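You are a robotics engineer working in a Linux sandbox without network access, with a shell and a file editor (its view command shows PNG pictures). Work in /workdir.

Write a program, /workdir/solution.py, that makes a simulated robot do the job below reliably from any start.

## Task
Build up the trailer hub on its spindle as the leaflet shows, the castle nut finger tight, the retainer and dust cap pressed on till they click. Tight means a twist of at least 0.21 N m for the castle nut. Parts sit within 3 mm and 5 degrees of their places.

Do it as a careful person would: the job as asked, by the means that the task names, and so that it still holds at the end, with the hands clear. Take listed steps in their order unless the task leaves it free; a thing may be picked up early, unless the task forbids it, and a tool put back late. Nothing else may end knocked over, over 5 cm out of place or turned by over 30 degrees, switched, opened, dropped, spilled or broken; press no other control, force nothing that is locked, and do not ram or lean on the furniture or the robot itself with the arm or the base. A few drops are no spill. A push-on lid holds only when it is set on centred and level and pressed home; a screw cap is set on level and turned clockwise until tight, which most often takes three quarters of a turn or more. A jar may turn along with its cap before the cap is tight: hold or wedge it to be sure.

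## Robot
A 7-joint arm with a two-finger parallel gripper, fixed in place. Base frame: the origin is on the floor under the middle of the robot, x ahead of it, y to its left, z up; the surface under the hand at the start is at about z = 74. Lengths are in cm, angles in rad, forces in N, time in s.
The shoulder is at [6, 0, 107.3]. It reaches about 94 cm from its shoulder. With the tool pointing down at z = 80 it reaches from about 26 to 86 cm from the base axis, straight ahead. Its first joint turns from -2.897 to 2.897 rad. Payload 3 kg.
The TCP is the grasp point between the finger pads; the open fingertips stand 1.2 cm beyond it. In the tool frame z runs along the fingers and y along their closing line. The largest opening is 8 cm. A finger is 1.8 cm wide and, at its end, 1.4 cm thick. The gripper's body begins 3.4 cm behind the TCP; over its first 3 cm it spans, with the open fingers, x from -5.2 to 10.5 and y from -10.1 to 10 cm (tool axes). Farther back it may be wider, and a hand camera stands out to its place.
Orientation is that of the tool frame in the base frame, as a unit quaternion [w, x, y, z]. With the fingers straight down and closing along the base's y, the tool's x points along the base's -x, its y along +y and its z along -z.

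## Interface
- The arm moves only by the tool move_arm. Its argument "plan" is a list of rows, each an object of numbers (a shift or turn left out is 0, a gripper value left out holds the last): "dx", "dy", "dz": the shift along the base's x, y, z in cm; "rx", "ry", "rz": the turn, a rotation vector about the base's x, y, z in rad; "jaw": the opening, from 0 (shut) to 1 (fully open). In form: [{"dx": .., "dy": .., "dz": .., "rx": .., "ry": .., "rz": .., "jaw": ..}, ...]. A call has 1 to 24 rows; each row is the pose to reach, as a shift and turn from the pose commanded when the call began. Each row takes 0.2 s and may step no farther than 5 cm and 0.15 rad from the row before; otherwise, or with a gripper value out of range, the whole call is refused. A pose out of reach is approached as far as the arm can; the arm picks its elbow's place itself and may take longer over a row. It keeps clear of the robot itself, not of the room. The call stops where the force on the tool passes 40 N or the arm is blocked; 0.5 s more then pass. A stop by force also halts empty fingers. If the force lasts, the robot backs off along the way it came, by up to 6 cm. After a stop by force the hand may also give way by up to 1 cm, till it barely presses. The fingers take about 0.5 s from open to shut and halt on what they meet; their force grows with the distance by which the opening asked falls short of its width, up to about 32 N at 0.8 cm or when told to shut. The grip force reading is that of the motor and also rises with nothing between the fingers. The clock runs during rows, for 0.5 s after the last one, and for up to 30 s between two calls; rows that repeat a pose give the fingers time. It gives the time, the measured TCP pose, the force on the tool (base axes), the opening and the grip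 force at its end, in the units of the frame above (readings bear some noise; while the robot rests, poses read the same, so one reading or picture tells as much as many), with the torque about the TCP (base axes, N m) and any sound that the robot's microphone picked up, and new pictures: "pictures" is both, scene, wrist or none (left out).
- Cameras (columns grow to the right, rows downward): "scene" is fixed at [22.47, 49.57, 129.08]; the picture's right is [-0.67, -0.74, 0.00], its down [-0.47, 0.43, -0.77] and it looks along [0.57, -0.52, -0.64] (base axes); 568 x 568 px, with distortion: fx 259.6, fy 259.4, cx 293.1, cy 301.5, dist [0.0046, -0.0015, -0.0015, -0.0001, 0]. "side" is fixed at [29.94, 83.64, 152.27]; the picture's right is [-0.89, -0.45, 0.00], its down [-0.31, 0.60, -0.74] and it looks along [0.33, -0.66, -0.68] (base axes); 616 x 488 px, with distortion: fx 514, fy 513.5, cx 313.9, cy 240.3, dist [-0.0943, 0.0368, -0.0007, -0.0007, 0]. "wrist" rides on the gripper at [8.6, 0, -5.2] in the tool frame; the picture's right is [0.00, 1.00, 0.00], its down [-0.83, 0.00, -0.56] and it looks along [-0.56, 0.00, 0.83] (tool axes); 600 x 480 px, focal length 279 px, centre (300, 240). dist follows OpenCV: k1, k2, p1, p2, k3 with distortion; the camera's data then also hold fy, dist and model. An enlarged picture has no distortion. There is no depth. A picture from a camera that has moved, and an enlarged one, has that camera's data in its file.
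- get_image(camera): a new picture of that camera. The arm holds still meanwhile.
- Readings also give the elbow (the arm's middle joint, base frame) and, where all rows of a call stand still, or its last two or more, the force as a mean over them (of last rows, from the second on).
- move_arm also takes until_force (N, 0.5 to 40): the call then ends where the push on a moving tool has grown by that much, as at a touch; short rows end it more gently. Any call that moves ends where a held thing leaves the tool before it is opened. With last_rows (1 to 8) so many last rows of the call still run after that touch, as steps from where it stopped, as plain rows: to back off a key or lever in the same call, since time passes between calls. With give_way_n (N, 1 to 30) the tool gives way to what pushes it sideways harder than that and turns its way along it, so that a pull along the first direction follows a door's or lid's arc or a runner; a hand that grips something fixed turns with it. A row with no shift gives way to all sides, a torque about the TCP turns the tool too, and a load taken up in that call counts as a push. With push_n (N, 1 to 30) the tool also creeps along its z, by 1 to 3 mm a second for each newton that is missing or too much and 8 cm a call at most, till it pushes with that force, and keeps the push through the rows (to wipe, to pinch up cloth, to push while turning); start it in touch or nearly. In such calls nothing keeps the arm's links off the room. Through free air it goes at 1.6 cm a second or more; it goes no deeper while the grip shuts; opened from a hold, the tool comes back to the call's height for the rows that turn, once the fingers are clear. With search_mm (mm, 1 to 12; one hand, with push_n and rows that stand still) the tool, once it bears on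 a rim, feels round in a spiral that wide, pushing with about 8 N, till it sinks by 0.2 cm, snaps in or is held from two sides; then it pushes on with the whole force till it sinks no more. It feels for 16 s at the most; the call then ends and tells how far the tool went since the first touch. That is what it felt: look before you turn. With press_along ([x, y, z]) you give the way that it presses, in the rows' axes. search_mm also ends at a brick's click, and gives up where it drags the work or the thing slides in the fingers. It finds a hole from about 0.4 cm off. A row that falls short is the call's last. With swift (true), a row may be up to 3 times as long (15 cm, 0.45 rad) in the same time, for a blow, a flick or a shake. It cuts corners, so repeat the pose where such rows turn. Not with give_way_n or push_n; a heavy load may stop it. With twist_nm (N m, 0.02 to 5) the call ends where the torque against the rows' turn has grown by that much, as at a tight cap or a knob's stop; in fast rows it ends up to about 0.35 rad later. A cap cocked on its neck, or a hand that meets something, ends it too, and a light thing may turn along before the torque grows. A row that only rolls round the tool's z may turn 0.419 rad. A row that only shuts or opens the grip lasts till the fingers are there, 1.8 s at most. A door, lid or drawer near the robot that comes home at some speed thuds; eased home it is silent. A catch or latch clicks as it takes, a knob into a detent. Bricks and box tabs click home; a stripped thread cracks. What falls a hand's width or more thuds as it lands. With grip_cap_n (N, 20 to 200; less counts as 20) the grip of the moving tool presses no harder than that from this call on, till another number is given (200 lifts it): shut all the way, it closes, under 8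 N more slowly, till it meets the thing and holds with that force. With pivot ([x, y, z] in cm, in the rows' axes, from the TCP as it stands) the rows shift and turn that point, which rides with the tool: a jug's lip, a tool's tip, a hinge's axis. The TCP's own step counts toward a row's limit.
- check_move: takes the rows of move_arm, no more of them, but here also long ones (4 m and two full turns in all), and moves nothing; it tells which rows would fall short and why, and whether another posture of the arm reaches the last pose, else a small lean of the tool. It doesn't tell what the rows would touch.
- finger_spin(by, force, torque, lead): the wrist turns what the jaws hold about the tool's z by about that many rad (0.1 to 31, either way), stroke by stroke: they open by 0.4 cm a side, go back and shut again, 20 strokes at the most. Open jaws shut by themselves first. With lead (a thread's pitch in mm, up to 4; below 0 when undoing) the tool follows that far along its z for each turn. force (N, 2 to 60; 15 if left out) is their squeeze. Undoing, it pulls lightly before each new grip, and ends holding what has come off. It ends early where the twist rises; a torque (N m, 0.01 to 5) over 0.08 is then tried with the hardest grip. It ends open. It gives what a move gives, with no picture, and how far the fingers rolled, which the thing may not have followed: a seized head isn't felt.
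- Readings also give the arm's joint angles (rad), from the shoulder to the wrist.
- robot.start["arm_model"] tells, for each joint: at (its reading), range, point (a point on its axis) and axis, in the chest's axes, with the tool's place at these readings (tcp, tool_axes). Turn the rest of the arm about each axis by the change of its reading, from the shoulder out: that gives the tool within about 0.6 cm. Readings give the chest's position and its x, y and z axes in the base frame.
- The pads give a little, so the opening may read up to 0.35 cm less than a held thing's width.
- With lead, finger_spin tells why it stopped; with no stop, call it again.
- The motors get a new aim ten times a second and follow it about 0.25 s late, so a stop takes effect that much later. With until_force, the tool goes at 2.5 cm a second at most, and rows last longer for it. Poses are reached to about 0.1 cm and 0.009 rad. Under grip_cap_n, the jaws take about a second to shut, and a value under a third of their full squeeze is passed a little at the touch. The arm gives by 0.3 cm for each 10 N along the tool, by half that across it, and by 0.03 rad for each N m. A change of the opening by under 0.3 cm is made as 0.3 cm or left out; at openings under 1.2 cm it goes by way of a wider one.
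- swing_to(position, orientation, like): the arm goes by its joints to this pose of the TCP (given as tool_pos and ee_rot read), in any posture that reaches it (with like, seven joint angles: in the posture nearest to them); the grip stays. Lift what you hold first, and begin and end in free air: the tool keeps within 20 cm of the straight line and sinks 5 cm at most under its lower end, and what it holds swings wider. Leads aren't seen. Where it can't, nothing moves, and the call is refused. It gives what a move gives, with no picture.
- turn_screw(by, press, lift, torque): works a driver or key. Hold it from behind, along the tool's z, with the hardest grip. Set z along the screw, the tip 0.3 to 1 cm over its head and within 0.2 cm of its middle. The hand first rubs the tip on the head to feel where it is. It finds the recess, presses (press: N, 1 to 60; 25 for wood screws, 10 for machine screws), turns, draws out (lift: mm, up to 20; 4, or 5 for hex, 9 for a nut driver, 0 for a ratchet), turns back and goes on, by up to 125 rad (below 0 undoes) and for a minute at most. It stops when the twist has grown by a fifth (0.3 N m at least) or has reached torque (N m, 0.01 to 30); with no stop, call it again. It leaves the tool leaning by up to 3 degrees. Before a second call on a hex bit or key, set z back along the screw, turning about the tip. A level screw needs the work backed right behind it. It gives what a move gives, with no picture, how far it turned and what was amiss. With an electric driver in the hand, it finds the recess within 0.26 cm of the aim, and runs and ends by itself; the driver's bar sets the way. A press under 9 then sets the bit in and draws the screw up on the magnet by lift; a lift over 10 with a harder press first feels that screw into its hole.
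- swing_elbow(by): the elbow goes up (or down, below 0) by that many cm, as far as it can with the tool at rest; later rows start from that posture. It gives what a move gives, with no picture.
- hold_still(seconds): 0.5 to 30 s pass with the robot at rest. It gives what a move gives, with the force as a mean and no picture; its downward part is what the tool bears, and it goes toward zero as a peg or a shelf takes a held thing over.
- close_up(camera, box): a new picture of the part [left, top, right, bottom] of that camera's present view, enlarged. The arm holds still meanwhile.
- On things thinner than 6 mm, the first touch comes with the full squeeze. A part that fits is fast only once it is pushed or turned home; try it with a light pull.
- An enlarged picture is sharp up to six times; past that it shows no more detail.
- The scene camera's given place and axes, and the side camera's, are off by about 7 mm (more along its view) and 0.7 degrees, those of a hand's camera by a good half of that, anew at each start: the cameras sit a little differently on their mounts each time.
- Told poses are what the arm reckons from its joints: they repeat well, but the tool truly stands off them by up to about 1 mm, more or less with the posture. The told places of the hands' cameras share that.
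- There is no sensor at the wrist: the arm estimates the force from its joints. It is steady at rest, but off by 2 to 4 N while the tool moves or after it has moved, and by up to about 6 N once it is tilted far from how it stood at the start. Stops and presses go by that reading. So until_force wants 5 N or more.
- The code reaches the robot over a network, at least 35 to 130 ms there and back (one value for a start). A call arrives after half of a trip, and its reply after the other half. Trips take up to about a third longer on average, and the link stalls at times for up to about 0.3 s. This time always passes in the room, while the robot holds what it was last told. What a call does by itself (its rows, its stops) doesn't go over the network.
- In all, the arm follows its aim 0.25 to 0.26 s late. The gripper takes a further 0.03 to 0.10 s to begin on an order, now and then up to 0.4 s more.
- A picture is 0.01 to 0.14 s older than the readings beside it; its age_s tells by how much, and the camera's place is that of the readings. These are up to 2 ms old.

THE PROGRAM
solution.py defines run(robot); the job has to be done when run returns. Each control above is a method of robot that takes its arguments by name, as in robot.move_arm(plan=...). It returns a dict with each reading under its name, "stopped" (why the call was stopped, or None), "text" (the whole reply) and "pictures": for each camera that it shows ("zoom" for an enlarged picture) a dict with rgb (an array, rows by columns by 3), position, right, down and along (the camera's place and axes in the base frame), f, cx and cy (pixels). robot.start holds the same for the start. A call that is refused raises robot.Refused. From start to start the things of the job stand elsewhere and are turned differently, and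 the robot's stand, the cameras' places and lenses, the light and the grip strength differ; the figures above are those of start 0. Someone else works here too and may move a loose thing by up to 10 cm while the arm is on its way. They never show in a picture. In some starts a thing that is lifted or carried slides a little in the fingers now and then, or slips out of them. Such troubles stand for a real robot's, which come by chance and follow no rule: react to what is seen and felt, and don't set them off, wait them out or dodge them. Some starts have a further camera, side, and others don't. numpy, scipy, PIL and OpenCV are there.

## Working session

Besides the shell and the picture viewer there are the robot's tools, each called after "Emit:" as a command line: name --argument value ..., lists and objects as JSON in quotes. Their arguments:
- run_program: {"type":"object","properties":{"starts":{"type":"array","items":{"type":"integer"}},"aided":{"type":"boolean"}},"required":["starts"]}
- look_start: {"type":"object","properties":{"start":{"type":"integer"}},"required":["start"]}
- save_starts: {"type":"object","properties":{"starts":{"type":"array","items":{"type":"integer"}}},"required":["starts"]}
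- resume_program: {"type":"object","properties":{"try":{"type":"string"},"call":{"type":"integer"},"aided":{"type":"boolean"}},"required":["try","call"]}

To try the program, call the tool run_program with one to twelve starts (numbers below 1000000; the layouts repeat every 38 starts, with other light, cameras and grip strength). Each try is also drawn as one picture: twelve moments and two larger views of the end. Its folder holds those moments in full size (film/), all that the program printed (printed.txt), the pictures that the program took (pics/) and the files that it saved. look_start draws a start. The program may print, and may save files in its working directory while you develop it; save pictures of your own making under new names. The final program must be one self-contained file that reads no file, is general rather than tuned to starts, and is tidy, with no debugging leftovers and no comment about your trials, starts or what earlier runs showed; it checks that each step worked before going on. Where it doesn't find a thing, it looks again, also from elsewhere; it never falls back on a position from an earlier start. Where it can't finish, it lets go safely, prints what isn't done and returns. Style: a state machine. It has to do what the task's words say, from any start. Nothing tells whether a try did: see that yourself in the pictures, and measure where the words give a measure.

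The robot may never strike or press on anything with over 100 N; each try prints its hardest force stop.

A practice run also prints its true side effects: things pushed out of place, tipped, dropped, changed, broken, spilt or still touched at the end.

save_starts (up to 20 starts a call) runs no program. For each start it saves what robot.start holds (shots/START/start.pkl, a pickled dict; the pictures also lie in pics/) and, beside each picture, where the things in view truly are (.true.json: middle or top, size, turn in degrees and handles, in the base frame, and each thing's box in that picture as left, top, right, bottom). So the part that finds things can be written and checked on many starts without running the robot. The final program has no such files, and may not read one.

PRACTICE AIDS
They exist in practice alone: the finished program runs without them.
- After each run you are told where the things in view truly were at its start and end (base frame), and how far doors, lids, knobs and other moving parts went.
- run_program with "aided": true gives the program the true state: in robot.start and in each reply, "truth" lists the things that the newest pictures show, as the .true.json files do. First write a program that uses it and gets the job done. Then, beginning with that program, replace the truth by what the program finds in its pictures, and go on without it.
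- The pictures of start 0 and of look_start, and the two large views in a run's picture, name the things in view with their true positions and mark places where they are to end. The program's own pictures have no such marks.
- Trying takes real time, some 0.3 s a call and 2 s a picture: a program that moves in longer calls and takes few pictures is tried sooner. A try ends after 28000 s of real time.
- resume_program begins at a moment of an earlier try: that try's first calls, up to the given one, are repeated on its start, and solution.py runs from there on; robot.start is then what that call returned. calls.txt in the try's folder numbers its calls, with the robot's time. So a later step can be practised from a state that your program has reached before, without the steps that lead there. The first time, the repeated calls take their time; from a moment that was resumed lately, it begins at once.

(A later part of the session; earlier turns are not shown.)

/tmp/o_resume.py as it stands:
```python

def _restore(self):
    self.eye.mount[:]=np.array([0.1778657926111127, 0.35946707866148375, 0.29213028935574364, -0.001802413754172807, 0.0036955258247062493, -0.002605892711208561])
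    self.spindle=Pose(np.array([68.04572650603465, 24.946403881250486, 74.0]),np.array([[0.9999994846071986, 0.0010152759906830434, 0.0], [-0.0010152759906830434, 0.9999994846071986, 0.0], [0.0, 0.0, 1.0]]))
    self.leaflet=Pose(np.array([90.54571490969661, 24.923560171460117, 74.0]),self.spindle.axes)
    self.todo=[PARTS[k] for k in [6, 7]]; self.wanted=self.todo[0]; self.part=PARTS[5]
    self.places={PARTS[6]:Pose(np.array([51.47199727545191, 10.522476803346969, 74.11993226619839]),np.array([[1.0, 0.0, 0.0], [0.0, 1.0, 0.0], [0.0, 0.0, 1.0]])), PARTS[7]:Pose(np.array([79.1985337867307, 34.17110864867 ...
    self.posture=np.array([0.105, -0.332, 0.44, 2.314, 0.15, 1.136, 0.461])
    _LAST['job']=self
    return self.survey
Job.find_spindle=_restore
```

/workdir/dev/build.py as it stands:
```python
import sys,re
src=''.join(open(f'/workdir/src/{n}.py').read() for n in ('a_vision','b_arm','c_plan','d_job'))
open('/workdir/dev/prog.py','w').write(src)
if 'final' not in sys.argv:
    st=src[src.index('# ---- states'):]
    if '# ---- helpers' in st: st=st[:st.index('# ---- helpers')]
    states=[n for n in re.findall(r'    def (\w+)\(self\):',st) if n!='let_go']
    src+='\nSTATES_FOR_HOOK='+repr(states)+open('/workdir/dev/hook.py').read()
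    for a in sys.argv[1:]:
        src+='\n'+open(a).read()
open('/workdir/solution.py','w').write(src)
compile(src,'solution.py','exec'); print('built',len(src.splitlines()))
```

```bash
cd /workdir && cat src/d_job.py
```

```text
# ---------------------------------------------------------------- the job

SPINDLE_TOP = BENCH + SPINDLE.height
HUB_RIM = BENCH + WHEEL_HUB.seat + HUB.height
CLEAR_HEIGHT = SPINDLE_TOP + 6.0         # with the TCP this high the hand passes over everything
SURVEY_HEIGHT = BENCH + 36.0
HOME = (-24, 0)                          # viewpoints lie so far ahead of and to the left of the spindle
VIEWPOINTS = [HOME, (-2, 0), (-12, 22), (-12, -22), (-36, 18), (-36, -18)]
NUT_TORQUE, NUT_PITCH = 0.35, 1.5
TRIES_PER_PART = 20


class GiveUp(Exception):
    """The job can't be finished."""


def best_sighting(sightings):
    """The (part, pose) that the picture confirms best."""
    return max(sightings, key=lambda sighting: sighting[1].match)


class Job:
    """The state machine. Each state is a method that does one step, checks it and names the next state."""

    def __init__(self, robot):
        self.robot, self.arm = robot, Arm(robot)
        self.eye = Eye(self.arm)
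        self.spindle = self.leaflet = self.chart = self.posture = None
        self.todo = list(PARTS)
        self.wanted = self.part = PARTS[0]     # the part that is due, and the one that is dealt with now
        self.places = {}                 # where the loose parts lie
        self.unconfirmed = []            # places where a part seemed to lie, but didn't show from close by
        self.lost = set()                # parts that have had to be hunted for
        self.tries = dict.fromkeys(PARTS, 0)
        self.failed = []                 # poses of the tool that came to nothing
        self.grasp = None
        self.held = None                 # the part's pose in the tool frame
        self.secured = False             # the part has been screwed tight or pressed home

    def run(self):
        state = self.find_spindle
        try:
            while state:
                try:
                    state = state()
                except (Interrupted, self.robot.Refused) as mishap:
                    self.count_try(mishap)
                    state = self.recover
        except Exception as reason:      # whatever ends the job, the hand lets go safely
            self.stop(reason)

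    # ---- what is known about the bench

    @property
    def fitted(self):
        return [part for part in PARTS if part not in self.todo]

    @property
    def missing(self):
        """The parts to look for. One that has been sought in vain can wait till it is due."""
        return [part for part in self.todo
                if part not in self.places and (self.tries[part] < 3 or part is self.todo[0])]

    @property
    def holding(self):
        return bool(self.held) and not self.arm.lost_hold and self.arm.opening > self.part.width / 2

    @property
    def hub(self):
        """The hub's pose, loose or fitted, or None."""
        return self.seat_of(WHEEL_HUB) if WHEEL_HUB in self.fitted else self.places.get(WHEEL_HUB)

    @property
    def floor(self):
        """The lowest that the TCP can go over the spindle."""
        return HUB_RIM + TIP + 0.1 if WHEEL_HUB in self.fitted else SPINDLE_TOP - 3.0

    @property
    def carrying_height(self):
        return max(CLEAR_HEIGHT - 1, SPINDLE_TOP + 3.0 + self.held.foot[2])

    def work_axes(self, roll=0.0):
        return tool_axes(bearing(self.spindle.foot) + roll)

    def seat_of(self, part):
        return Pose(self.spindle.foot + part.seat * UP)

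    def hiders(self):
        """What stands on the plate and may hide an edge."""
        return [(SPINDLE.inside, self.spindle)] + [(part.shape.inside, self.seat_of(part)) for part in self.fitted]

    def supports(self, part, point):
        """The heights of what the part may lie on near that point."""
        heights = [BENCH, BENCH + REST_HEIGHT] if part.shape is WASHER else [BENCH]
        if level_distance(point, self.spindle.foot) < 9:
            heights.append(BENCH + PLATE_HEIGHT)
        if part is not WHEEL_HUB and self.hub and level_distance(point, self.hub.foot) < 7:
            heights.append(self.hub.foot[2] + FLANGE_HEIGHT)
        return heights

    def surroundings(self, without=(), fitted=()):
        """What is in the hand's way, without some loose parts, and with some more parts on the spindle."""
        middle = self.spindle.foot[:2]
        columns = [(*middle, 1.25, SPINDLE_TOP - 1.5), (*middle, 0.95, SPINDLE_TOP), (*middle, 3.5, BENCH + 3.8)]
        columns += [(*corner[:2], 1.6, BENCH + 0.8)
                    for corner in self.spindle.place(box_points((-3.6, 3.6), (-5.6, 5.6), (0, 0), 3.6))]
        for part in PARTS:
            if part in self.fitted or part in fitted:
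                columns += part.columns(self.seat_of(part))
            if part in self.places and part not in without:
                columns += part.columns(self.places[part])
        return Surroundings(columns, self.leaflet, self.failed)

    def grasp_of(self, part, without=(), fitted=()):
        """The cheapest way to get at the loose part."""
        place, surroundings = self.places[part], self.surroundings((part, *without), fitted)
        if part is WHEEL_HUB and place.tilt > 1.0:
            return plan_tipping(HUB, place, surroundings) if place.lying else plan_toppling(place, surroundings)
        options = [plan_tipping(part.shape, place, surroundings)] if place.lying else []
        return min([*options, plan_grasp(part, place, surroundings)], key=lambda grasp: grasp.cost)

    # ---- looking

    def sight_spindle(self):
        """A view of the spindle, its pose there, and the points of it that show, with their pixels; or None."""
        for reach, step in ((0.8, 0.08), (3.0, 0.15)):
            view = self.eye.close(SPINDLE, self.spindle, reach + 0.5)
            right, down, along = view.camera()[1].T
            shifts = lattice((right, reach, step), (down, reach, step), (along, reach, 2.5 * step))
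            pose = locate(view, SPINDLE, [self.spindle], shifts, freedom(0.5, 0.5, 0.5, 0.015, 0.015, 0.03), blur=2.5)
            if pose.match > GOOD_MATCH:
                points = view.visible(SPINDLE, pose)[0]
                return view, pose, points, view.project(pose.place(points))
        return None

    def sight_leaflet(self, chart):
        """The leaflet's foot is where the bench's green ends behind the spindle."""
        strips = self.spindle.place(lattice((ACROSS, 14, 1.0))[:, None] + np.outer(np.arange(8, 34, 0.25), ALONG))
        green = cv2.blur(chart.view.sample(chart.colours["green"], strips), (5, 1)) > 0.5
        ends = 8 + 0.25 * (green * np.arange(green.shape[1])).max(1)
        return Pose(self.spindle.place(np.percentile(ends, 60) * ALONG), self.spindle.axes)

    def fit_near(self, view, part, poses, reach):
        """The loose part's pose, within that level distance of one of these poses, which are alike in tilt."""
        slack = 0.05 * (np.sin(poses[0].tilt) > 0.01)
        ways = freedom(0.3, 0.3, 0.08 + 2 * slack, slack, slack, 0.1 if part.shape.period else slack)
        return locate(view, part.shape, poses, level_grid(reach, 0.1), ways, self.hiders(), blur=2.5, starts=2)

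    def fit_resting(self, view, part, point, reach, tilts):
        """The loose part's pose, if it shows near that point and rests at one of these tilts."""
        shape, sight, fits = part.shape, view.camera()[0] - point, []
        for support, tilt in product(self.supports(part, point), tilts):
            middle = point + sight * (support + shape.depth(tilt) - point[2]) / sight[2]
            parallax = 5.0 * (shape is HUB and tilt == np.pi)    # upside down, its flange is that much higher
            fits.append(self.fit_near(view, part, poses_at_tilt(shape, middle, tilt), reach + parallax))
        pose = best_of(fits)
        if on_rest(part, pose):
            pose.axes = turn(rail_yaw(view, pose) * UP)
        return pose

    def sight_loose(self, parts, guess, reach, fallen=True):
        """Which of these parts lies near the guess, and how: (part, pose). It may have fallen over."""
        shape = parts[0].shape
        view, point = self.eye.close(shape, guess, reach + (3.5 if shape is WASHER else 1.0)), guess.middle(shape)
        best = best_sighting([(part, self.fit_resting(view, part, point, reach, [0.0])) for part in parts])
        for kind, least_hint in enumerate((0.0, 0.25) if fallen else ()):
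            if least_hint <= best[1].match < SURE_MATCH:
                other = best_sighting([(part, self.fit_resting(view, part, point, reach + 0.5, part.shape.tilts[kind]))
                                       for part in parts])
                best = other if other[1].match > best[1].match + 0.1 else best
        return best

    def believes(self, part, pose):
        """Whether the sighting is good enough. Where one has misled before, it has to be better."""
        among_edges = any(level_distance(pose.foot, other.foot) < 11 for other in (self.spindle, self.hub) if other)
        if among_edges and self.eye.sees_edge_on(pose):
            return False
        return pose.match > GOOD_MATCH + 0.07 * sum(part.lies_alike(pose, other) for other in self.unconfirmed)

    def update_places(self, chart):
        """Checks the places of the loose parts against a wide picture, and looks closer at what is new."""
        ahead, aside, _ = np.moveaxis(self.leaflet.local(chart.grid), -1, 0)
        allowed = ((ahead < 0) | (np.abs(aside) > 30)) & (level_distance(chart.grid, self.spindle.foot) > 3.5)
        candidates = {look: chart.places(look, allowed) for look in LOOKS if look in [p.look for p in self.todo]}
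        seen = {part for part in self.todo if part in self.places
                and any(level_distance(foot, self.places[part].foot) < 1.2 for _, foot in candidates[part.look])}
        for fallen, look in product((False, True), candidates):
            for score, foot in candidates[look]:
                unseen = [part for part in self.todo if part.look == look and part not in seen]
                if not unseen or (fallen or score < 0.5) and all(part in self.places for part in unseen):
                    break
                if any(level_distance(foot, self.places[part].foot) < part.shape.radius + 1 for part in seen):
                    continue
                guess = Pose(foot + UP * (REST_HEIGHT if look == "washer" else 0))
                part, pose = self.sight_loose(unseen, guess, 2.0 if look == "hub" else 1.2, fallen)
                if part in self.places and level_distance(pose.foot, self.places[part].foot) > 3:
                    for twin in set(unseen) - set(self.places):    # the bearings differ only by which end is up
                        part, pose = twin, pose.overturned(part.shape)
                if self.believes(part, pose):
                    self.places[part] = pose
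                    seen.add(part)

    def sight_held(self):
        """Measures how the part sits in the fingers. Tells whether it shows there."""
        part, hand = self.part, self.arm.pose
        squash = np.diag([1, min((self.arm.opening + 0.06) / part.width, 1) if part.squash else 1, 1])
        along, across, out = hand.axes.T
        guess = Pose(hand.place(self.held.foot * [1, 0, 1]), hand.axes @ squash @ self.held.axes)
        view = self.eye.close(part.shape, guess, 1.0)
        poses = [guess.moved(part.shape, np.r_[0.9 * out, swing * across]) for swing in span(0.48, 0.08)]
        shifts = lattice((along, 0.9, 0.07), (across, 0.1, 0.1), (out, 1.5, 0.07))
        ways = freedom(0.2, 0.05, 0.1, 0.02, 0.03, 0.05 * bool(part.shape.period), hand.axes)
        pose = locate(view, part.shape, poses, shifts, ways, self.hiders(), starts=6)
        if pose.match > GOOD_MATCH:
            self.held = Pose(hand.local(pose.foot), np.linalg.inv(hand.axes @ squash) @ pose.axes)
        return pose.match > GOOD_MATCH

    def fit_seated(self, part):
        """The part's pose if it is level on the spindle, at or a little over its seat."""
        shape, seat = part.shape, self.seat_of(part)
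        shifts = lattice((ALONG, 0.1, 0.05), (ACROSS, 0.1, 0.05), (UP, 1.1, 0.08)) + 0.8 * UP
        ways = freedom(0.03, 0.03, 0.2, 0.02, 0.02, 0.05 * bool(shape.period))
        poses = poses_at_tilt(shape, seat.middle(shape), 0.0)
        return locate(self.eye.close(shape, seat, 1.0), shape, poses, shifts, ways, self.hiders())

    def fit_hanging(self, part, tilts=(0.0, 0.2, 0.4, 0.6), reach=1.0, lowest=1.0):
        """The part's pose if it hangs anywhere on the spindle at one of these tilts."""
        shape, seat = part.shape, self.seat_of(part)
        lifts = np.arange(lowest, max(SPINDLE.height - part.seat, 0.5) + 1.5, 2.0)
        view = self.eye.close(shape, Pose(seat.foot + lifts.mean() * UP), 0.5 + reach + 0.6 * lifts.mean())
        poses = [pose for lift, tilt in product(lifts, tilts)
                 for pose in poses_at_tilt(shape, seat.middle(shape) + lift * UP, tilt)]
        shifts = lattice((ALONG, reach, 0.125), (ACROSS, reach, 0.125), (UP, 1.0, 0.2))
        return locate(view, shape, poses, shifts, freedom(0.2, 0.2, 0.2, 0.07, 0.07, 0.1), self.hiders(), 3.0, starts=6)

    def sight_fitted(self, part):
        """The part's pose on the spindle, or None. What isn't plain to see has to show from two sides."""
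        doubtful = []
        for roll in (0.0, 1.3, -1.3):
            self.arm.travel(at_height(self.spindle.foot, CLEAR_HEIGHT + 1), self.work_axes(roll), CLEAR_HEIGHT)
            seated = self.fit_seated(part)
            if seated.match > SURE_MATCH:
                return seated
            hanging = self.fit_hanging(part)
            pose = hanging if hanging.match > seated.match + 0.1 else seated
            if pose.match < GOOD_MATCH and part in self.lost and WHEEL_HUB in self.fitted:
                pose = self.fit_hanging(part, np.arange(2, 17) * np.pi / 16, 1.8, 0.2)    # it may lie cocked on the hub
            if pose.match > GOOD_MATCH:
                if any(part.lies_alike(pose, other) for other in doubtful):
                    return pose
                doubtful.append(pose)
        return None

    # ---- states

    def find_spindle(self):
        for angle in (None, 0.4, -0.1, 0.9, -0.6, 1.4):
            if angle is not None:
                viewpoint = at_height(SHOULDER + 33 * heading(angle), SURVEY_HEIGHT)
                self.arm.travel(viewpoint, tool_axes(angle), SURVEY_HEIGHT)
            for _, foot in BenchMap(self.eye.wide()).places("spindle"):
                view = self.eye.close(SPINDLE_AND_PLATE, Pose(foot), 4.0)
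                poses = [Pose(foot, turn(yaw * UP)) for yaw in bearing(foot) + span(np.pi / 2, 0.05)]
                shifts = lattice((ALONG, 3.5, 0.2), (ACROSS, 3.5, 0.2), (UP, 1.0, 1.0))
                pose = locate(view, SPINDLE_AND_PLATE, poses, shifts, freedom(1, 1, 1, 0.007, 0.007, 0.1),
                              blur=2.5, reaches=(6, 4, 4))
                if pose.match > FAINT_MATCH:
                    self.spindle = Pose(at_height(pose.foot, BENCH), turn(pose.yaw * UP))
< truncated lines 271-302 >
...the spindle, the plate and the hub."""
        part = self.part = self.missing[0]
        self.count_try()
        self.lost.add(part)
        if self.sight_fitted(part):
            return self.inspect
        centres = [self.spindle.foot] + ([self.hub.foot + FLANGE_HEIGHT * UP] if self.hub else [])
        for centre, roll in product(centres, (0.0, 2.6)):
            self.arm.travel(at_height(centre, CLEAR_HEIGHT + 6), tool_axes(bearing(centre) + roll), CLEAR_HEIGHT)
            spots = [centre + radius * heading(angle) for radius in ((5, 9) if centre is centres[0] else (5,))
                     for angle in np.linspace(0, 2 * np.pi, radius + 4, endpoint=False)]
            poses = [self.sight_loose([part], Pose(spot), 1.8)[1] for spot in spots]
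            poses = [pose for pose in poses if self.believes(part, pose)]
            if poses:
                self.places[part] = best_of(poses)
                break
        if self.todo[0] not in self.places:
            raise GiveUp(f"the {self.todo[0].name} wasn't found")
        return self.choose

    def choose(self):
        """Picks the next part. Before it come a part that the hub would shut in, and one that is in the way."""
        def shut_in(part):
            return self.grasp_of(part, movable, [WHEEL_HUB]).cost > self.grasp_of(part, movable).cost + 2

        def room_left_by(part):
            alone = Surroundings(part.columns(self.places[part]), self.leaflet, [])
            return alone.room(hand.foot[None], hand.axes[None], self.wanted.opening)

        movable = [part for part in self.todo if part in self.places and self.tries[part] < 4]
        hub_fallen = bool(self.hub) and self.hub.tilt > 1.0
        self.wanted = WHEEL_HUB if hub_fallen else self.todo[0]
        if self.wanted is WHEEL_HUB and not hub_fallen:
            self.wanted = next((part for part in movable if part is not WHEEL_HUB and shut_in(part)), WHEEL_HUB)
        self.part, free = self.wanted, self.grasp_of(self.wanted, movable)
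        if free.cost < min(self.grasp_of(self.wanted).cost - 4, NO_WAY):
            hand = free.tool_pose(self.wanted, self.places[self.wanted])
            self.part = min((part for part in movable if part is not self.wanted), key=room_left_by)
        return self.approach

    def approach(self):
        """Hovers over the part and looks again, since it may have been moved."""
        part = self.part
        self.count_try()
        self.arm.jaws(part.opening)
        for _ in range(4):
            place, self.grasp = self.places[part], self.grasp_of(part)
            if self.grasp.cost >= NO_WAY:
                raise GiveUp(f"the {part.name} is out of reach")
            self.failed.append(self.grasp.tool_pose(part, place))
            self.arm.travel(self.failed[-1].foot + 7 * UP, self.grasp.axes, CLEAR_HEIGHT)
            pose = self.places[part] = self.sight_loose([part], place, 1.5)[1]
            if pose.match < GOOD_MATCH:
                self.unconfirmed.append(place)
                break
            self.failed.pop()
            if part.lies_alike(pose, place):
                return self.tip_up if self.grasp.stroke else self.grip
        del self.places[part]
        return self.survey

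    def tip_up(self):
        """Pushes a part that has fallen over, so that it tips toward its foot."""
        arm, start = self.arm, self.grasp.tool_pose(self.part, self.places.pop(self.part))
        self.failed.append(start)
        arm.jaws(0)
        if not arm.lower(start.foot, start.axes, step=0.5):
            raise Interrupted("the fingers met something")
        arm.follow([np.r_[start.foot + shift, arm.aim[3:]] for shift in self.grasp.stroke], until_force=25)
        arm.rise(CLEAR_HEIGHT)
        self.let_go()
        return self.survey

    def grip(self):
        """Measures the part once more from close by, and takes it."""
        part, place = self.part, self.places.pop(self.part)
        self.failed.append(self.grasp.tool_pose(part, place))
        if not self.arm.lower(self.failed[-1].foot + 1.5 * UP, self.grasp.axes, step=0.5):
            raise Interrupted("the hand met something")
        place = self.fit_near(self.eye.close(part.shape, place, 1.3), part, [place], 0.6)
        if place.match < GOOD_MATCH:
            raise Interrupted("the part isn't there")
        self.close_on(place)
        self.failed.pop()
        self.arm.go(self.arm.position + 2 * UP, step=1.0)
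        return self.carry if part is self.todo[0] and self.grasp.direct else self.set_down

    def set_down(self):
        """Stands the part on a free spot as upright as the hand can, to grip it from straight above."""
        arm = self.arm
        surroundings = self.surroundings(fitted=[WHEEL_HUB])
        if self.wanted in self.places:   # the way to the part that is due has to stay free
            surroundings.columns.append((*self.places[self.wanted].foot[:2], 11.0, BENCH - 5))
        pose = plan_set_down(self.part, self.held, arm.pose, self.chart, surroundings)
        if not pose:
            raise GiveUp(f"there is no room to put down the {self.part.name}")
        self.failed.append(pose)
        arm.travel(pose.foot + 3 * UP, pose.axes, self.carrying_height)
        self.failed.pop()
        arm.lower(pose.foot - 0.7 * UP, pose.axes, slack=1.3)
        axis = arm.axes @ self.held.axis
        if axis[2] < 0.3 and self.part.shape is not WIDE_END_UP:
            # It would fall back from its edge. Dragged over its rim, it swings on in the fingers.
            arm.move(arm.position - 1.8 * unit(axis * [1, 1, 0]), axes_of(arm.aim[3:] * [0.8, 0.8, 1]), step=0.1,
                     push_n=18, press_along=[0, 0, -1])
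        self.let_go()
        arm.go(arm.position - 3 * arm.axes[:, 2], step=1.0)
        return self.survey

    def carry(self):
        """Brings the part over the spindle and measures how it sits in the fingers."""
        for roll, lift in ((0.0, 0), (1.2, 0), (-1.0, 6)):
            height = self.carrying_height + lift
            self.arm.travel(at_height(self.spindle.foot, height), self.work_axes(roll), height)
            if abs(self.arm.joints[2] - self.posture[2]) > 1.0:
                self.go_to_viewpoint(HOME)
                self.arm.travel(at_height(self.spindle.foot, height), self.work_axes(roll), height + 5)
            if not self.holding:
                break
            if self.sight_held():
                return self.put_on if self.held.axis[2] < -np.cos(0.35 + self.part.slant) else self.set_down
        return self.recover

    def put_on(self):
        """Lowers the part over the spindle as far as the hand can follow, or till it bears.
        A ring that catches on an edge tips in the fingers: it is levelled and tried nearer to that edge."""
        arm, part, middle = self.arm, self.part, self.spindle.foot
        top = max([SPINDLE_TOP] + [self.seat_of(other).foot[2] + other.shape.height for other in self.fitted])
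        arm.go(*self.tool_pose_for(at_height(middle, top + 0.8)), step=1.0, settle=1)
        for force in (6, 7, 8, 10, 12, 15):
            position, axes = self.tool_pose_for(at_height(middle, BENCH + part.touch))
            arm.feel_down(at_height(position, max(position[2] - 0.5, self.floor)), axes, force)
            if not self.holding:
                return self.recover
            if arm.position[2] < max(position[2], self.floor) + 0.25:
                return {"slip": self.release, "screw": self.screw, "press": self.press}[part.fitting]
            if not self.sight_held():
                break
            foot, lean = arm.pose.place(self.held.foot), (arm.axes @ self.held.axis) * [1, 1, 0]
            middle = foot - 0.03 * unit(lean) * (0.03 < np.linalg.norm(lean) < 0.2)
            arm.go(*self.tool_pose_for(middle + 0.8 * UP), step=0.5, settle=1)
        self.count_try()
        return self.carry

    def release(self):
        self.let_go()
        return self.inspect

    def screw(self):
        for _ in range(4):
            stopped = self.arm.spin(1, NUT_TORQUE, NUT_PITCH)
            if stopped:
                self.secured = "torque asked" in stopped
                break
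        self.let_go()
        return self.inspect

    def press(self):
        """Presses the held part on, harder and harder till it clicks."""
        for force in (10, 20, 30, 30):
            if not self.arm.heard_click:
                self.arm.push(force)
        self.secured = self.arm.heard_click
        self.arm.push(1)
        return self.release

    def press_top(self):
        """Presses the part home with the shut fingertips, which can press harder than a grip."""
        top = self.seat_of(self.part).place((self.part.shape.height + TIP) * UP)
        self.arm.jaws(0)
        self.arm.travel(top + 1.5 * UP, self.work_axes(), CLEAR_HEIGHT)
        self.arm.feel_down(top - 2.0 * UP, force=38, step=0.15)
        self.secured = True
        self.arm.move(top + 5.0 * UP)
        self.let_go()
        return self.inspect

    def inspect(self):
        """Checks that the part is in its place."""
        part = self.part
        pose = self.sight_fitted(part)
        if "pop" in self.arm.sounds:
            self.secured, self.arm.sounds = False, ""
            if not pose and part is DUST_CAP:    # it may have taken the retainer with it
                self.part = NUT_RETAINER
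                self.todo.insert(0, NUT_RETAINER)
                return self.inspect
        if not pose:
            return self.survey
        gap, level = pose.foot[2] - self.seat_of(part).foot[2], pose.tilt < 0.07
        sunk = pose.middle(part.shape)[2] + part.shape.depth(np.pi - pose.tilt) < self.floor - TIP + 0.3
        if part is self.todo[0]:
            if level and gap < 0.22 and (self.secured or part.fitting == "slip") or sunk:
                self.places.pop(part, None)
                self.todo.remove(part)   # a ring that has sunk out of the fingers' reach is seated by the next part
                return self.survey if self.todo else self.finish
            if level and gap < 0.7 and part.fitting == "press" and not self.secured:
                return self.press_top
        self.count_try()
        self.grasp = plan_grasp(part, pose, self.surroundings(), self.floor)
        self.places[part] = pose
        return self.take_off

    def take_off(self):
        """Takes back the part that sits wrongly on the spindle."""
        arm, part, place = self.arm, self.part, self.places.pop(self.part)
        if self.grasp.cost >= NO_WAY:
            raise GiveUp(f"the {part.name} sits wrongly and can't be gripped")
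        self.failed.append(self.grasp.tool_pose(part, place))
        arm.jaws(part.opening)
        arm.travel(self.failed[-1].foot + 3 * UP, self.grasp.axes, CLEAR_HEIGHT)
        self.close_on(place)
        self.failed.pop()
        if part.fitting == "screw" and place.foot[2] < SPINDLE_TOP - 0.2:
            for _ in range(4):
                arm.spin(-1, 3 * NUT_TORQUE, NUT_PITCH)
                if arm.opening < part.width + 0.5:
                    break
            arm.jaws(0)
        arm.go(arm.position + 2 * UP, step=0.5)
        return self.carry if part is self.todo[0] and self.grasp.direct else self.set_down

    def recover(self):
        """After a mishap: puts down what is still held, or else looks where the part has got to."""
        where = self.arm.position
        if not self.holding:
            self.let_go()
        if self.arm.stuck:
            self.arm.unwind(CLEAR_HEIGHT)
        if self.holding:
            return self.set_down
        self.arm.rise(CLEAR_HEIGHT)
        if not self.leaflet:
            return self.find_spindle
        return self.inspect if level_distance(where, self.spindle.foot) < 6 else self.survey

    def finish(self):
        self.arm.move(at_height(self.arm.position, SURVEY_HEIGHT))
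        print("The hub is built up.")

    # ---- helpers of the states

    def count_try(self, mishap=None):
        self.tries[self.part] += 1
        if self.tries[self.part] > TRIES_PER_PART:
            raise GiveUp(mishap or f"the {self.part.name} couldn't be fitted")

    def close_on(self, place):
        """Lowers the open fingers round the part and shuts them on it."""
        part, arm, goal = self.part, self.arm, self.grasp.tool_pose(self.part, place)
        arm.go(goal.foot + 1.5 * UP, goal.axes, step=1.0)
        if not arm.lower(goal.foot, goal.axes):
            raise Interrupted("the fingers met something")
        arm.jaws(part.width - part.squash if part.squash else 0)
        if abs(arm.opening - part.width + part.squash) > 0.6:
            raise Interrupted("the fingers missed the part")
        middle = arm.pose.local(place.middle(part.shape)) * [1, 0, 1]
        self.held = pose_about(part.shape, middle, arm.axes.T @ place.axes)
        arm.sounds, arm.lost_hold, self.secured = "", False, False

    def tool_pose_for(self, foot):
        """The tool's position and axes with the held part level and its foot at that point."""
        axes = turn(-lean_of(self.work_axes() @ self.held.axis)) @ self.work_axes()
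        return foot - axes @ self.held.foot, axes

    def let_go(self):
        """Opens the fingers. A pad that clings to the part drags the hand aside, and is twisted off."""
        arm, hand = self.arm, self.arm.pose
        if self.holding:
            arm.jaws(self.part.width + 1.0)
            for roll in (0.3, -0.3, 0.6):
                if level_distance(arm.position, hand.foot) > 0.25:
                    arm.move(hand.foot, turn(roll * UP) @ hand.axes)
        arm.jaws(self.part.width + 2.3)
        self.held = None

    def go_to_viewpoint(self, viewpoint):
        """The tool truly stands a little off its told pose, differently in each posture of the arm.
        So at home the arm goes back to the posture that it had after the calibration."""
        out = (self.spindle.place(np.r_[viewpoint, 0]) - SHOULDER) * [1, 1, 0]
        position = at_height(SHOULDER + unit(out) * np.clip(np.linalg.norm(out), 30, 72), SURVEY_HEIGHT)
        self.arm.travel(position, tool_axes(self.spindle.yaw), CLEAR_HEIGHT + 4 * self.holding)
        if self.posture is None:
            self.posture = self.arm.joints
        elif viewpoint == HOME and abs(self.arm.joints[2] - self.posture[2]) > 0.2:
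            self.arm.swing(self.arm.pose, self.posture)

    def stop(self, reason):
        """Puts down what is held, takes the hand away and tells what isn't done."""
        with suppress(GiveUp, Interrupted, self.robot.Refused):
            if self.holding:
                self.set_down()
        with suppress(Interrupted, self.robot.Refused):
            if self.holding:
                self.arm.feel_down(at_height(self.arm.position, BENCH))
            self.let_go()
            self.arm.rise(CLEAR_HEIGHT)
        print(f"Stopped: {reason}. Not fitted: {', '.join(part.name for part in self.todo)}.")


def run(robot):
    Job(robot).run()
```

```bash
cd /workdir && sed -n 266,305p src/d_job.py; cat src/c_plan.py
```

```text
                shifts = lattice((ALONG, 3.5, 0.2), (ACROSS, 3.5, 0.2), (UP, 1.0, 1.0))
                pose = locate(view, SPINDLE_AND_PLATE, poses, shifts, freedom(1, 1, 1, 0.007, 0.007, 0.1),
                              blur=2.5, reaches=(6, 4, 4))
                if pose.match > FAINT_MATCH:
                    self.spindle = Pose(at_height(pose.foot, BENCH), turn(pose.yaw * UP))
                    return self.calibrate
        raise GiveUp("the spindle wasn't found")

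    def calibrate(self):
        """Looks at the spindle from several sides, to learn its place and the camera's."""
        facing, sightings = bearing(self.spindle.foot), []
        for back, above, roll in ((16, 17, 0), (0, 12, -1.5), (0, 8, 2.6), (0, 2, 1.5), (0, 2, -1.2), (0, 1, 0)):
            position = at_height(self.spindle.foot - back * heading(facing), SPINDLE_TOP + above)
            with suppress(Interrupted):
                self.arm.travel(position, tool_axes(facing + roll), position[2])
                sighting = self.sight_spindle()
                if sighting:
                    sightings.append(sighting)
                    self.spindle = self.eye.calibrate(sightings)
        if len(sightings) < 4:
            raise Interrupted("the spindle couldn't be measured")
        return self.survey

    def survey(self):
        """Looks over the bench, from further places as long as a part is missing."""
        for viewpoint in VIEWPOINTS:
            self.go_to_viewpoint(viewpoint)
            chart = BenchMap(self.eye.wide())
            if viewpoint == HOME:
                self.chart, self.leaflet = chart, self.leaflet or self.sight_leaflet(chart)
            self.update_places(chart)
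            if not self.missing:
                return self.choose
        return self.hunt

    def hunt(self):
        """Looks for a missing part where its colours don't give it away: on the spindle, the plate and the hub."""
        part = self.part = self.missing[0]
        self.count_try()
        self.lost.add(part)


# ---------------------------------------------------------------- the parts and the room for the hand

@dataclass(eq=False)
class Part:
    name: str
    look: str
    shape: Shape
    width: float                         # between the fingers
    grip: float                          # height of the TCP over its foot
    seat: float                          # height of its foot over the bench once it is fitted
    touch: float                         # and where it first bears when it is lowered
    fitting: str = "slip"                # "slip", "screw" or "press"
    squash: float = 0.0                  # a soft part is squeezed by just this much
    slant: float = 0.0                   # pads that lie flat along a thin wall may cling to it, so they cross it aslant

    @property
    def opening(self):
        """Of the fingers round it."""
        return min(self.width + 2.0, 8.0)

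    def lies_alike(self, one, other):
        """Whether a grasp for one of these poses suits the other."""
        spin = wrap(one.yaw - other.yaw, self.shape.period) if self.shape.period and one.tilt < 0.1 else 0
        shift = np.linalg.norm(one.middle(self.shape) - other.middle(self.shape))
        return shift < 0.7 and np.linalg.norm(one.axis - other.axis) < 0.15 and abs(spin) < 0.15

    def columns(self, pose):
        """Upright cylinders (x, y, radius, top) that enclose the part."""
        x, y, z = pose.middle(self.shape)
        if self.shape is HUB:
            return [(x, y, radius, pose.foot[2] + top) for radius, top in ((6.2, 2.0), (5.7, 4.8), (2.85, 8.0))]
        return [(x, y, 4.6 if on_rest(self, pose) else self.shape.radius, z + self.shape.depth(np.pi - pose.tilt))]


PARTS = [Part("grease seal", "seal", SEAL, 4.6, 1.35, 3.8, 3.8, squash=1.1),
         Part("inner bearing", "bearing", NARROW_END_UP, 4.4, 1.0, 4.7, 4.7),
         Part("wheel hub", "hub", HUB, 5.7, 6.3, 4.35, 4.35),
         Part("outer bearing", "bearing", WIDE_END_UP, 4.4, 1.8, 10.2, 10.2),
         Part("spindle washer", "washer", WASHER, 3.8, 0.95, 11.7, 11.7),
         Part("castle nut", "nut", NUT, 2.9, 1.8, 12.0, 13.0, "screw"),
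         Part("nut retainer", "retainer", RETAINER, 3.3, 1.35, 13.5, 13.8, "press"),
         Part("dust cap", "cap", CAP, 4.7, 2.4, 11.77, 12.22, "press", slant=0.22)]
WHEEL_HUB, NUT_RETAINER, DUST_CAP = PARTS[2], PARTS[6], PARTS[7]
PLATE_HEIGHT, FLANGE_HEIGHT = 0.5, 2.0
REST_HEIGHT = 1.6                        # of the wooden rail that the washer lies on
ARM_LENGTH = 71.94                       # from the shoulder to the wrist, stretched
LEAFLET_SLOPE = np.radians(28)
GRASP_TILTS = (0, 0.12, 0.22, 0.33, 0.42, 0.5, 0.58, -0.12, -0.22, -0.33, -0.44, -0.55, -0.66, -0.78, -0.9, -1.0)
GRASP_SHORTS = (0, 0.4, 0.8, 1.2)        # a tilted hand may stay this far short of the part's middle
RELEASE_TILTS = np.linspace(-1.0, 0.5, 76)
TIPPING_COST = 12.0                      # of pushing a lying part upright instead of gripping it
NO_WAY = 999.0                           # the cost of a pose that the hand can't take


def on_rest(part, pose):
    return part.shape is WASHER and abs(pose.foot[2] - BENCH - REST_HEIGHT) < 0.4 and pose.tilt < 0.1


def rail_yaw(view, washer):
    """The direction in which the wooden rest under the washer is longest."""
    offsets = level_grid(5.0, 0.2)
    wood = view.sample(view.colours()["wood"], (washer.foot - REST_HEIGHT / 2 * UP + offsets)[None])[0]
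    wood *= np.linalg.norm(offsets, axis=1) < 5.0
    if wood.sum() < 50:
        return 0.0
    spread = np.cov(offsets[:, :2].T, aweights=wood)
    return 0.5 * np.arctan2(2 * spread[0, 1], spread[0, 0] - spread[1, 1])


def box_points(x, y, z, spacing=1.6):
    sides = [np.linspace(low, high, int(np.ceil((high - low) / spacing)) + 1) for low, high in (x, y, z)]
    return np.array(list(product(*sides)))


HAND_BODY = np.vstack([box_points((-3.2, 3.2), (-10.1, 10.1), (-3.4, -3.4)),
                       box_points((-5.2, -5.2), (-10.1, 10.1), (-4.2, -4.2)),
                       box_points((-5.2, 3.2), (-10.1, 10.1), (-11, -5.9), 2.9),
                       box_points((4.8, 8.0), (-3.5, 3.5), (-3.4, -3.4)),
                       box_points((9.8, 9.8), (-3.5, 3.5), (-4.9, -4.9)),
                       box_points((6, 11.5), (-3.5, 3.5), (-11, -6.8), 3.0)])


def finger_points(opening):
    inner = opening / 2
    finger = np.vstack([box_points((-0.9, 0.9), (inner, inner + 1.5), (-1.0, TIP), 2.2),
                        box_points((-1.0, 1.0), (inner, inner + 3.2), (-2.2, -2.2), 2.0)])
    return np.vstack([finger, finger * [1, -1, 1]])


def hand_depth(tilt):
    """How far the fingertips, or at a steep tilt the hand's body, reach under the TCP."""
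    sine, cosine = np.abs(np.sin(tilt)), np.cos(tilt)
    body = np.where(tilt < 0, 5.15 * sine - 4.4 * cosine, 9.75 * sine - 5.05 * cosine)
    return np.maximum(TIP * cosine + 0.9 * sine, body)


def wrist_of(positions, axes):
    """Where the wrist's middle is for each pose of the tool."""
    along = axes[:, :, 2]
    knuckle = positions - 20.7 * along
    out = knuckle - SHOULDER
    return knuckle - 8.8 * unit(out - (out * along).sum(1, keepdims=True) * along)


def within_reach(positions, axes):
    """For each pose of the tool, whether the arm's length and the wrist's roll and bend allow it."""
    roll = np.arctan2(-axes[:, 0, 1], axes[:, 1, 1]) - bearing(positions)
    stretch = np.linalg.norm(wrist_of(positions, axes) - SHOULDER, axis=1)
    outward = np.arcsin((unit((positions - SHOULDER) * [1, 1, 0]) * axes[:, :, 2]).sum(1))
    return ((np.abs(wrap(roll - ROLL_MIDDLE)) < ROLL_REACH) & (stretch < ARM_LENGTH - 0.2)
            & (outward < 0.013 * level_distance(positions, SHOULDER) - 0.14))


@dataclass
class Surroundings:
    columns: list                        # the things on the bench, as upright cylinders
    leaflet: Pose
    failed: list                         # poses of the tool that came to nothing

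    def room(self, positions, axes, opening):
        """For each pose of the tool, the least distance of hand and forearm from the things on the bench."""
        fingers = finger_points(opening)
        tool_points = np.vstack([fingers, HAND_BODY, np.outer([-13, -18, -23], UP)])
        wrist = wrist_of(positions, axes)
        back = unit(SHOULDER - wrist)
        left = unit(np.cross(axes[:, :, 2], back))
        forearm = [wrist + along * back + side * left for along in (0, 5, 10, 15, 20) for side in (-0.5, 3.5, 7.5)]
        points = np.concatenate([positions[:, None] + np.einsum("nij,kj->nki", axes, tool_points),
                                 np.stack(forearm, 1)], 1).astype(np.float32)
        radii = np.r_[np.zeros(len(tool_points) - 3), np.full(3, 5.0), np.full(len(forearm), 5.3)]
        ahead, aside, above = np.moveaxis(self.leaflet.local(points), -1, 0)
        gaps = np.maximum(above * np.sin(LEAFLET_SLOPE) - ahead * np.cos(LEAFLET_SLOPE), np.abs(aside) - 30)
        gaps[:, len(fingers):] = np.minimum(gaps, above + 1.0)[:, len(fingers):]
        for x, y, radius, top in self.columns:
            out, over = np.hypot(points[..., 0] - x, points[..., 1] - y) - radius, points[..., 2] - top
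            gaps = np.minimum(gaps, np.where((out > 0) & (over > 0), np.hypot(out, over), np.maximum(out, over)))
        return (gaps - radii).min(1)

    def crowding(self, spots, radius):
        """For each spot on the bench, how much room the hand would lack round a thing of that radius."""
        gaps = [level_distance(spots, np.array([x, y, 0])) - size - (11 if top > BENCH + 4 else 5)
                for x, y, size, top in self.columns]
        gaps.append(-self.leaflet.local(spots)[:, 0] - 12)
        return np.maximum(radius - np.min(gaps, axis=0), 0)

    def cost(self, positions, axes, opening):
        """For each pose of the tool, what speaks against it: little room, or an earlier failure like it."""
        room = self.room(positions, axes, opening)
        cost = 2 * np.maximum(2 - room, 0) + 12 * np.maximum(0.7 - room, 0) + NO_WAY * (room < -2.5)
        for pose in self.failed:
            unlike = ((positions - pose.foot) ** 2).sum(1) / 16 + 4 * ((axes - pose.axes) ** 2).sum((1, 2))
            cost = cost + 6 * np.exp(-unlike)
        return cost


@dataclass
class Grasp:
    axes: np.ndarray
    shift: np.ndarray                    # of the TCP from the part's middle
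    cost: float
    direct: bool = False                 # the part can go straight on to the spindle in this grasp
    stroke: tuple = ()                   # or it isn't gripped at all, but tipped up along these further shifts

    def tool_pose(self, part, place):
        return Pose(place.middle(part.shape) + self.shift, self.axes)


def closing_directions(part, pose):
    """A yaw of the tool that suits the part, and the period after which another does (0: all do)."""
    if np.sin(pose.tilt) > 0.1:
        return np.arctan2(pose.axis[1], pose.axis[0]), np.pi
    if on_rest(part, pose):
        return pose.yaw, np.pi
    if part.shape.period:
        return pose.yaw + np.pi / 2, part.shape.period
    return bearing(pose.foot), 0.0


def plan_grasp(part, pose, surroundings, floor=BENCH):
    """The grasp that reaches the part with room to spare and lets the hand stand it most nearly upright.
    The TCP stays above the floor."""
    shape, middle = part.shape, pose.middle(part.shape)
    support = middle[2] - shape.depth(pose.tilt)
    facing, period = closing_directions(part, pose)
    yaws, tilts, shorts = np.array(list(product(facing + np.arange(24) * np.pi / 12, GRASP_TILTS, GRASP_SHORTS))).T
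    sine, cosine = np.abs(np.sin(tilts)), np.cos(tilts)
    askew = np.abs(wrap(yaws - facing, period)) if period else 0 * yaws
    able = ((shorts == 0) | (tilts != 0) & (shorts < TIP * sine + 0.9 * cosine - 0.45)) & (askew < 0.3)
    if pose.place(np.outer(shape.widest, UP))[:, 2].max() < support + 0.45 and not on_rest(part, pose):
        able &= shorts == 0              # only the lowest corner of a tilted finger meets such a low rim
        shorts = TIP * sine - 0.65 * cosine
    ahead = np.c_[np.cos(yaws), np.sin(yaws), 0 * yaws]
    anchor = pose.place(part.grip * UP) if pose.tilt < 0.1 or shape is HUB else middle
    positions = anchor - (shorts * np.sign(tilts))[:, None] * ahead
    lowest = BENCH + hand_depth(tilts) if on_rest(part, pose) else support + hand_depth(tilts) - 0.2
    positions[:, 2] = np.maximum(max(anchor[2], floor), lowest)
    axes = np.array([tool_axes(yaw, tilt) for yaw, tilt in zip(yaws, tilts)])
    able &= within_reach(positions, axes)
    lean = np.arctan2(ahead @ pose.axis, pose.axis[2])
    able &= np.abs(wrap(lean + tilts, np.pi)) > part.slant - 0.04
    left_over = np.abs(wrap((lean + tilts)[:, None] - RELEASE_TILTS)).min(1)
    plain = (np.abs(tilts) == part.slant) & (shorts <= 0)
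    cost = (2 * ~plain + 4 * np.abs(tilts) + 3 * np.maximum(shorts, 0) + 5 * askew + 12 * left_over
            + 0.3 * np.abs(wrap(yaws - bearing(middle))) + NO_WAY * ~able)
    cost[able] += surroundings.cost(positions[able], axes[able], part.opening)
    best = cost.argmin()
    direct = plain[best] and pose.tilt < 0.1 and (askew[best] < 0.1 or shape is not NUT)
    return Grasp(axes[best], positions[best] - middle, cost[best], direct)


def plan_stroke(path, yaw, askews, middle, surroundings):
    """The cheapest way to run the shut fingers along the path, with the tool turned off that yaw by one of askews."""
    outward, options = np.cross(heading(bearing(middle)), UP), []
    for askew, lean in product(askews, (0, 0.15, 0.3, 0.45, 0.6)):
        axes = np.tile(turn(lean * outward) @ tool_axes(yaw + askew), (len(path), 1, 1))
        cost = (TIPPING_COST + 4 * lean + 3 * abs(wrap(askew, np.pi / 2))
                + (surroundings.cost(path, axes, 0) + NO_WAY * ~within_reach(path, axes)).max())
        options.append(Grasp(axes[0], path[0] - middle, cost, stroke=tuple(path[1:] - path[0])))
    return min(options, key=lambda grasp: grasp.cost)


def swung(point, pivot, ahead, angles):
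    """The point's way as a thing tips ahead over the pivot."""
    return np.array([pivot + turn(angle * np.cross(UP, ahead)) @ (point - pivot) for angle in angles])


def plan_tipping(shape, pose, surroundings):
    """The stroke that pushes a lying part over its rim on to its foot."""
    back = unit(pose.axis * [1, 1, 0])
    down = shape.radius * (np.cos(pose.tilt) * back - np.sin(pose.tilt) * UP)
    rim = pose.place(shape.widest.min() * UP) + down
    edge = pose.place((FLANGE_HEIGHT if shape is HUB else shape.height) * UP) - down
    angles = np.linspace(0, pose.tilt + 0.2 - np.arctan(2 * shape.radius / shape.height), 16)
    path = swung(edge, rim, -back, angles) + 0.9 * back + 0.2 * UP
    return plan_stroke(np.array([path[0] + 2 * back, *path]), np.arctan2(back[1], back[0]), np.arange(12) * np.pi / 6,
                       pose.middle(shape), surroundings)


def plan_toppling(pose, surroundings):
    """The stroke that presses down the flange of a hub that stands upside down, till it lies on its side.
    It needs room ahead, to be tipped on to its foot from there."""
    end, options = pose.place(HUB.height * UP), []
    for yaw in np.arange(24) * np.pi / 12:
        ahead = heading(yaw)
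        arc = swung(pose.place(1.2 * UP) + 5.0 * ahead, end + 2.85 * ahead, ahead, np.linspace(0, 0.75, 12))
        path = np.vstack([arc[0] + UP, arc, arc[-1] + np.outer(np.arange(0.6, 6, 0.6), ahead)]) + 0.9 * ahead + TIP * UP
        grasp = plan_stroke(path, yaw + np.pi, [0], pose.middle(HUB), surroundings)
        way = end + np.outer([5, 10, 16], ahead)
        out_of_reach = max(abs(level_distance(way[-1], SHOULDER) - 56) - 8, 0)
        grasp.cost += surroundings.crowding(way, HUB.radius).mean() + out_of_reach
        options.append(grasp)
    return min(options, key=lambda grasp: grasp.cost)


def plan_set_down(part, held, start, chart, surroundings):
    """The tool's pose that stands the held part as upright as it can on a free spot within easy reach, or None."""
    shape = part.shape
    tilt = max(RELEASE_TILTS, key=lambda tilt: (tool_axes(0, tilt) @ held.axis)[2])
    standing = Pose(tool_axes(0, tilt) @ held.foot, tool_axes(0, tilt) @ held.axes)
    height = max(shape.depth(standing.tilt) - standing.middle(shape)[2], hand_depth(tilt))
    grid, radius = chart.grid[::10, ::10], level_distance(chart.grid[::10, ::10], SHOULDER)
    near, far = (48, 56) if tilt < -0.6 else (42, 72)
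    green, green_around = (chart.share("green", 0, 0, shape.radius + margin)[::10, ::10] for margin in (3, 10))
    free = (green > 0.97) & chart.seen[::10, ::10] & (radius > near) & (radius < far)
    spots = grid[free] + height * UP
    if not len(spots):
        return None
    spot_costs = (0.05 * level_distance(spots, start.foot) + surroundings.crowding(spots, shape.radius)
                  + 15 * (1 - green_around[free]))
    chosen, rolls = np.array(list(product(np.argsort(spot_costs)[:40], range(-3, 7)))).T
    positions = spots[chosen]
    axes = np.array([tool_axes(bearing(spot) + roll * np.pi / 6, tilt) for spot, roll in zip(positions, rolls)])
    cost = (spot_costs[chosen] + (0.1 + abs(tilt)) * np.abs(rolls) + NO_WAY * ~within_reach(positions, axes)
            + surroundings.cost(positions, axes, part.opening))
    return Pose(positions[cost.argmin()], axes[cost.argmin()]) if cost.min() < NO_WAY else None
```

```bash
cd /workdir && python dev/resume.py 089_start133 129 survey
```

```text
built 1685
```

Emit:
resume_program --try "089_start133" --call 129

```text
start 133: the program ran to its end; ended at 1284 s after 310 calls; force stops 0; side effects: none; picture: runs/090_start133/film.png
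truly, at the start (base frame, cm): grease seal middle [68.0, 38.6, 74.4], turned 10.0 degrees; taper bearing middle [59.1, 20.1, 74.7], turned 85.0 degrees; wheel hub middle [72.4, 18.3, 78.0], turned -57.0 degrees; taper bearing middle [67.1, -14.6, 74.8], turned 104.0 degrees; spindle washer middle [58.3, -24.3, 75.7], turned 94.0 degrees; castle nut middle [55.7, 7.7, 74.9], turned -90.0 degrees; nut retainer middle [68.3, -38.4, 74.5], turned -141.0 degrees; dust cap middle [75.7, 0.5, 75.6], turned 152.0 degrees
truly, at the end (base frame, cm): grease seal middle [63.0, 0.0, 78.2], turned -12.0 degrees; taper bearing middle [63.0, 0.0, 79.5], turned 90.0 degrees; wheel hub middle [63.1, 0.0, 82.4], turned -90.0 degrees; taper bearing middle [63.0, 0.0, 85.0], turned -175.0 degrees; spindle washer middle [63.0, 0.0, 85.9], turned 92.0 degrees; castle nut middle [63.0, 0.0, 86.9], turned -43.0 degrees; nut retainer middle [63.0, 0.0, 88.0], turned -105.0 degrees; dust cap middle [63.1, 0.0, 87.4], turned -165.0 degrees; leaflet middle [94.3, 1.6, 87.3], turned -89.0 degrees; washer rest middle [58.3, -24.3, 74.8], turned 4.0 degrees
The hub is built up.
END t 1283.5 calls 310 pictures 110 cpu 936
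```

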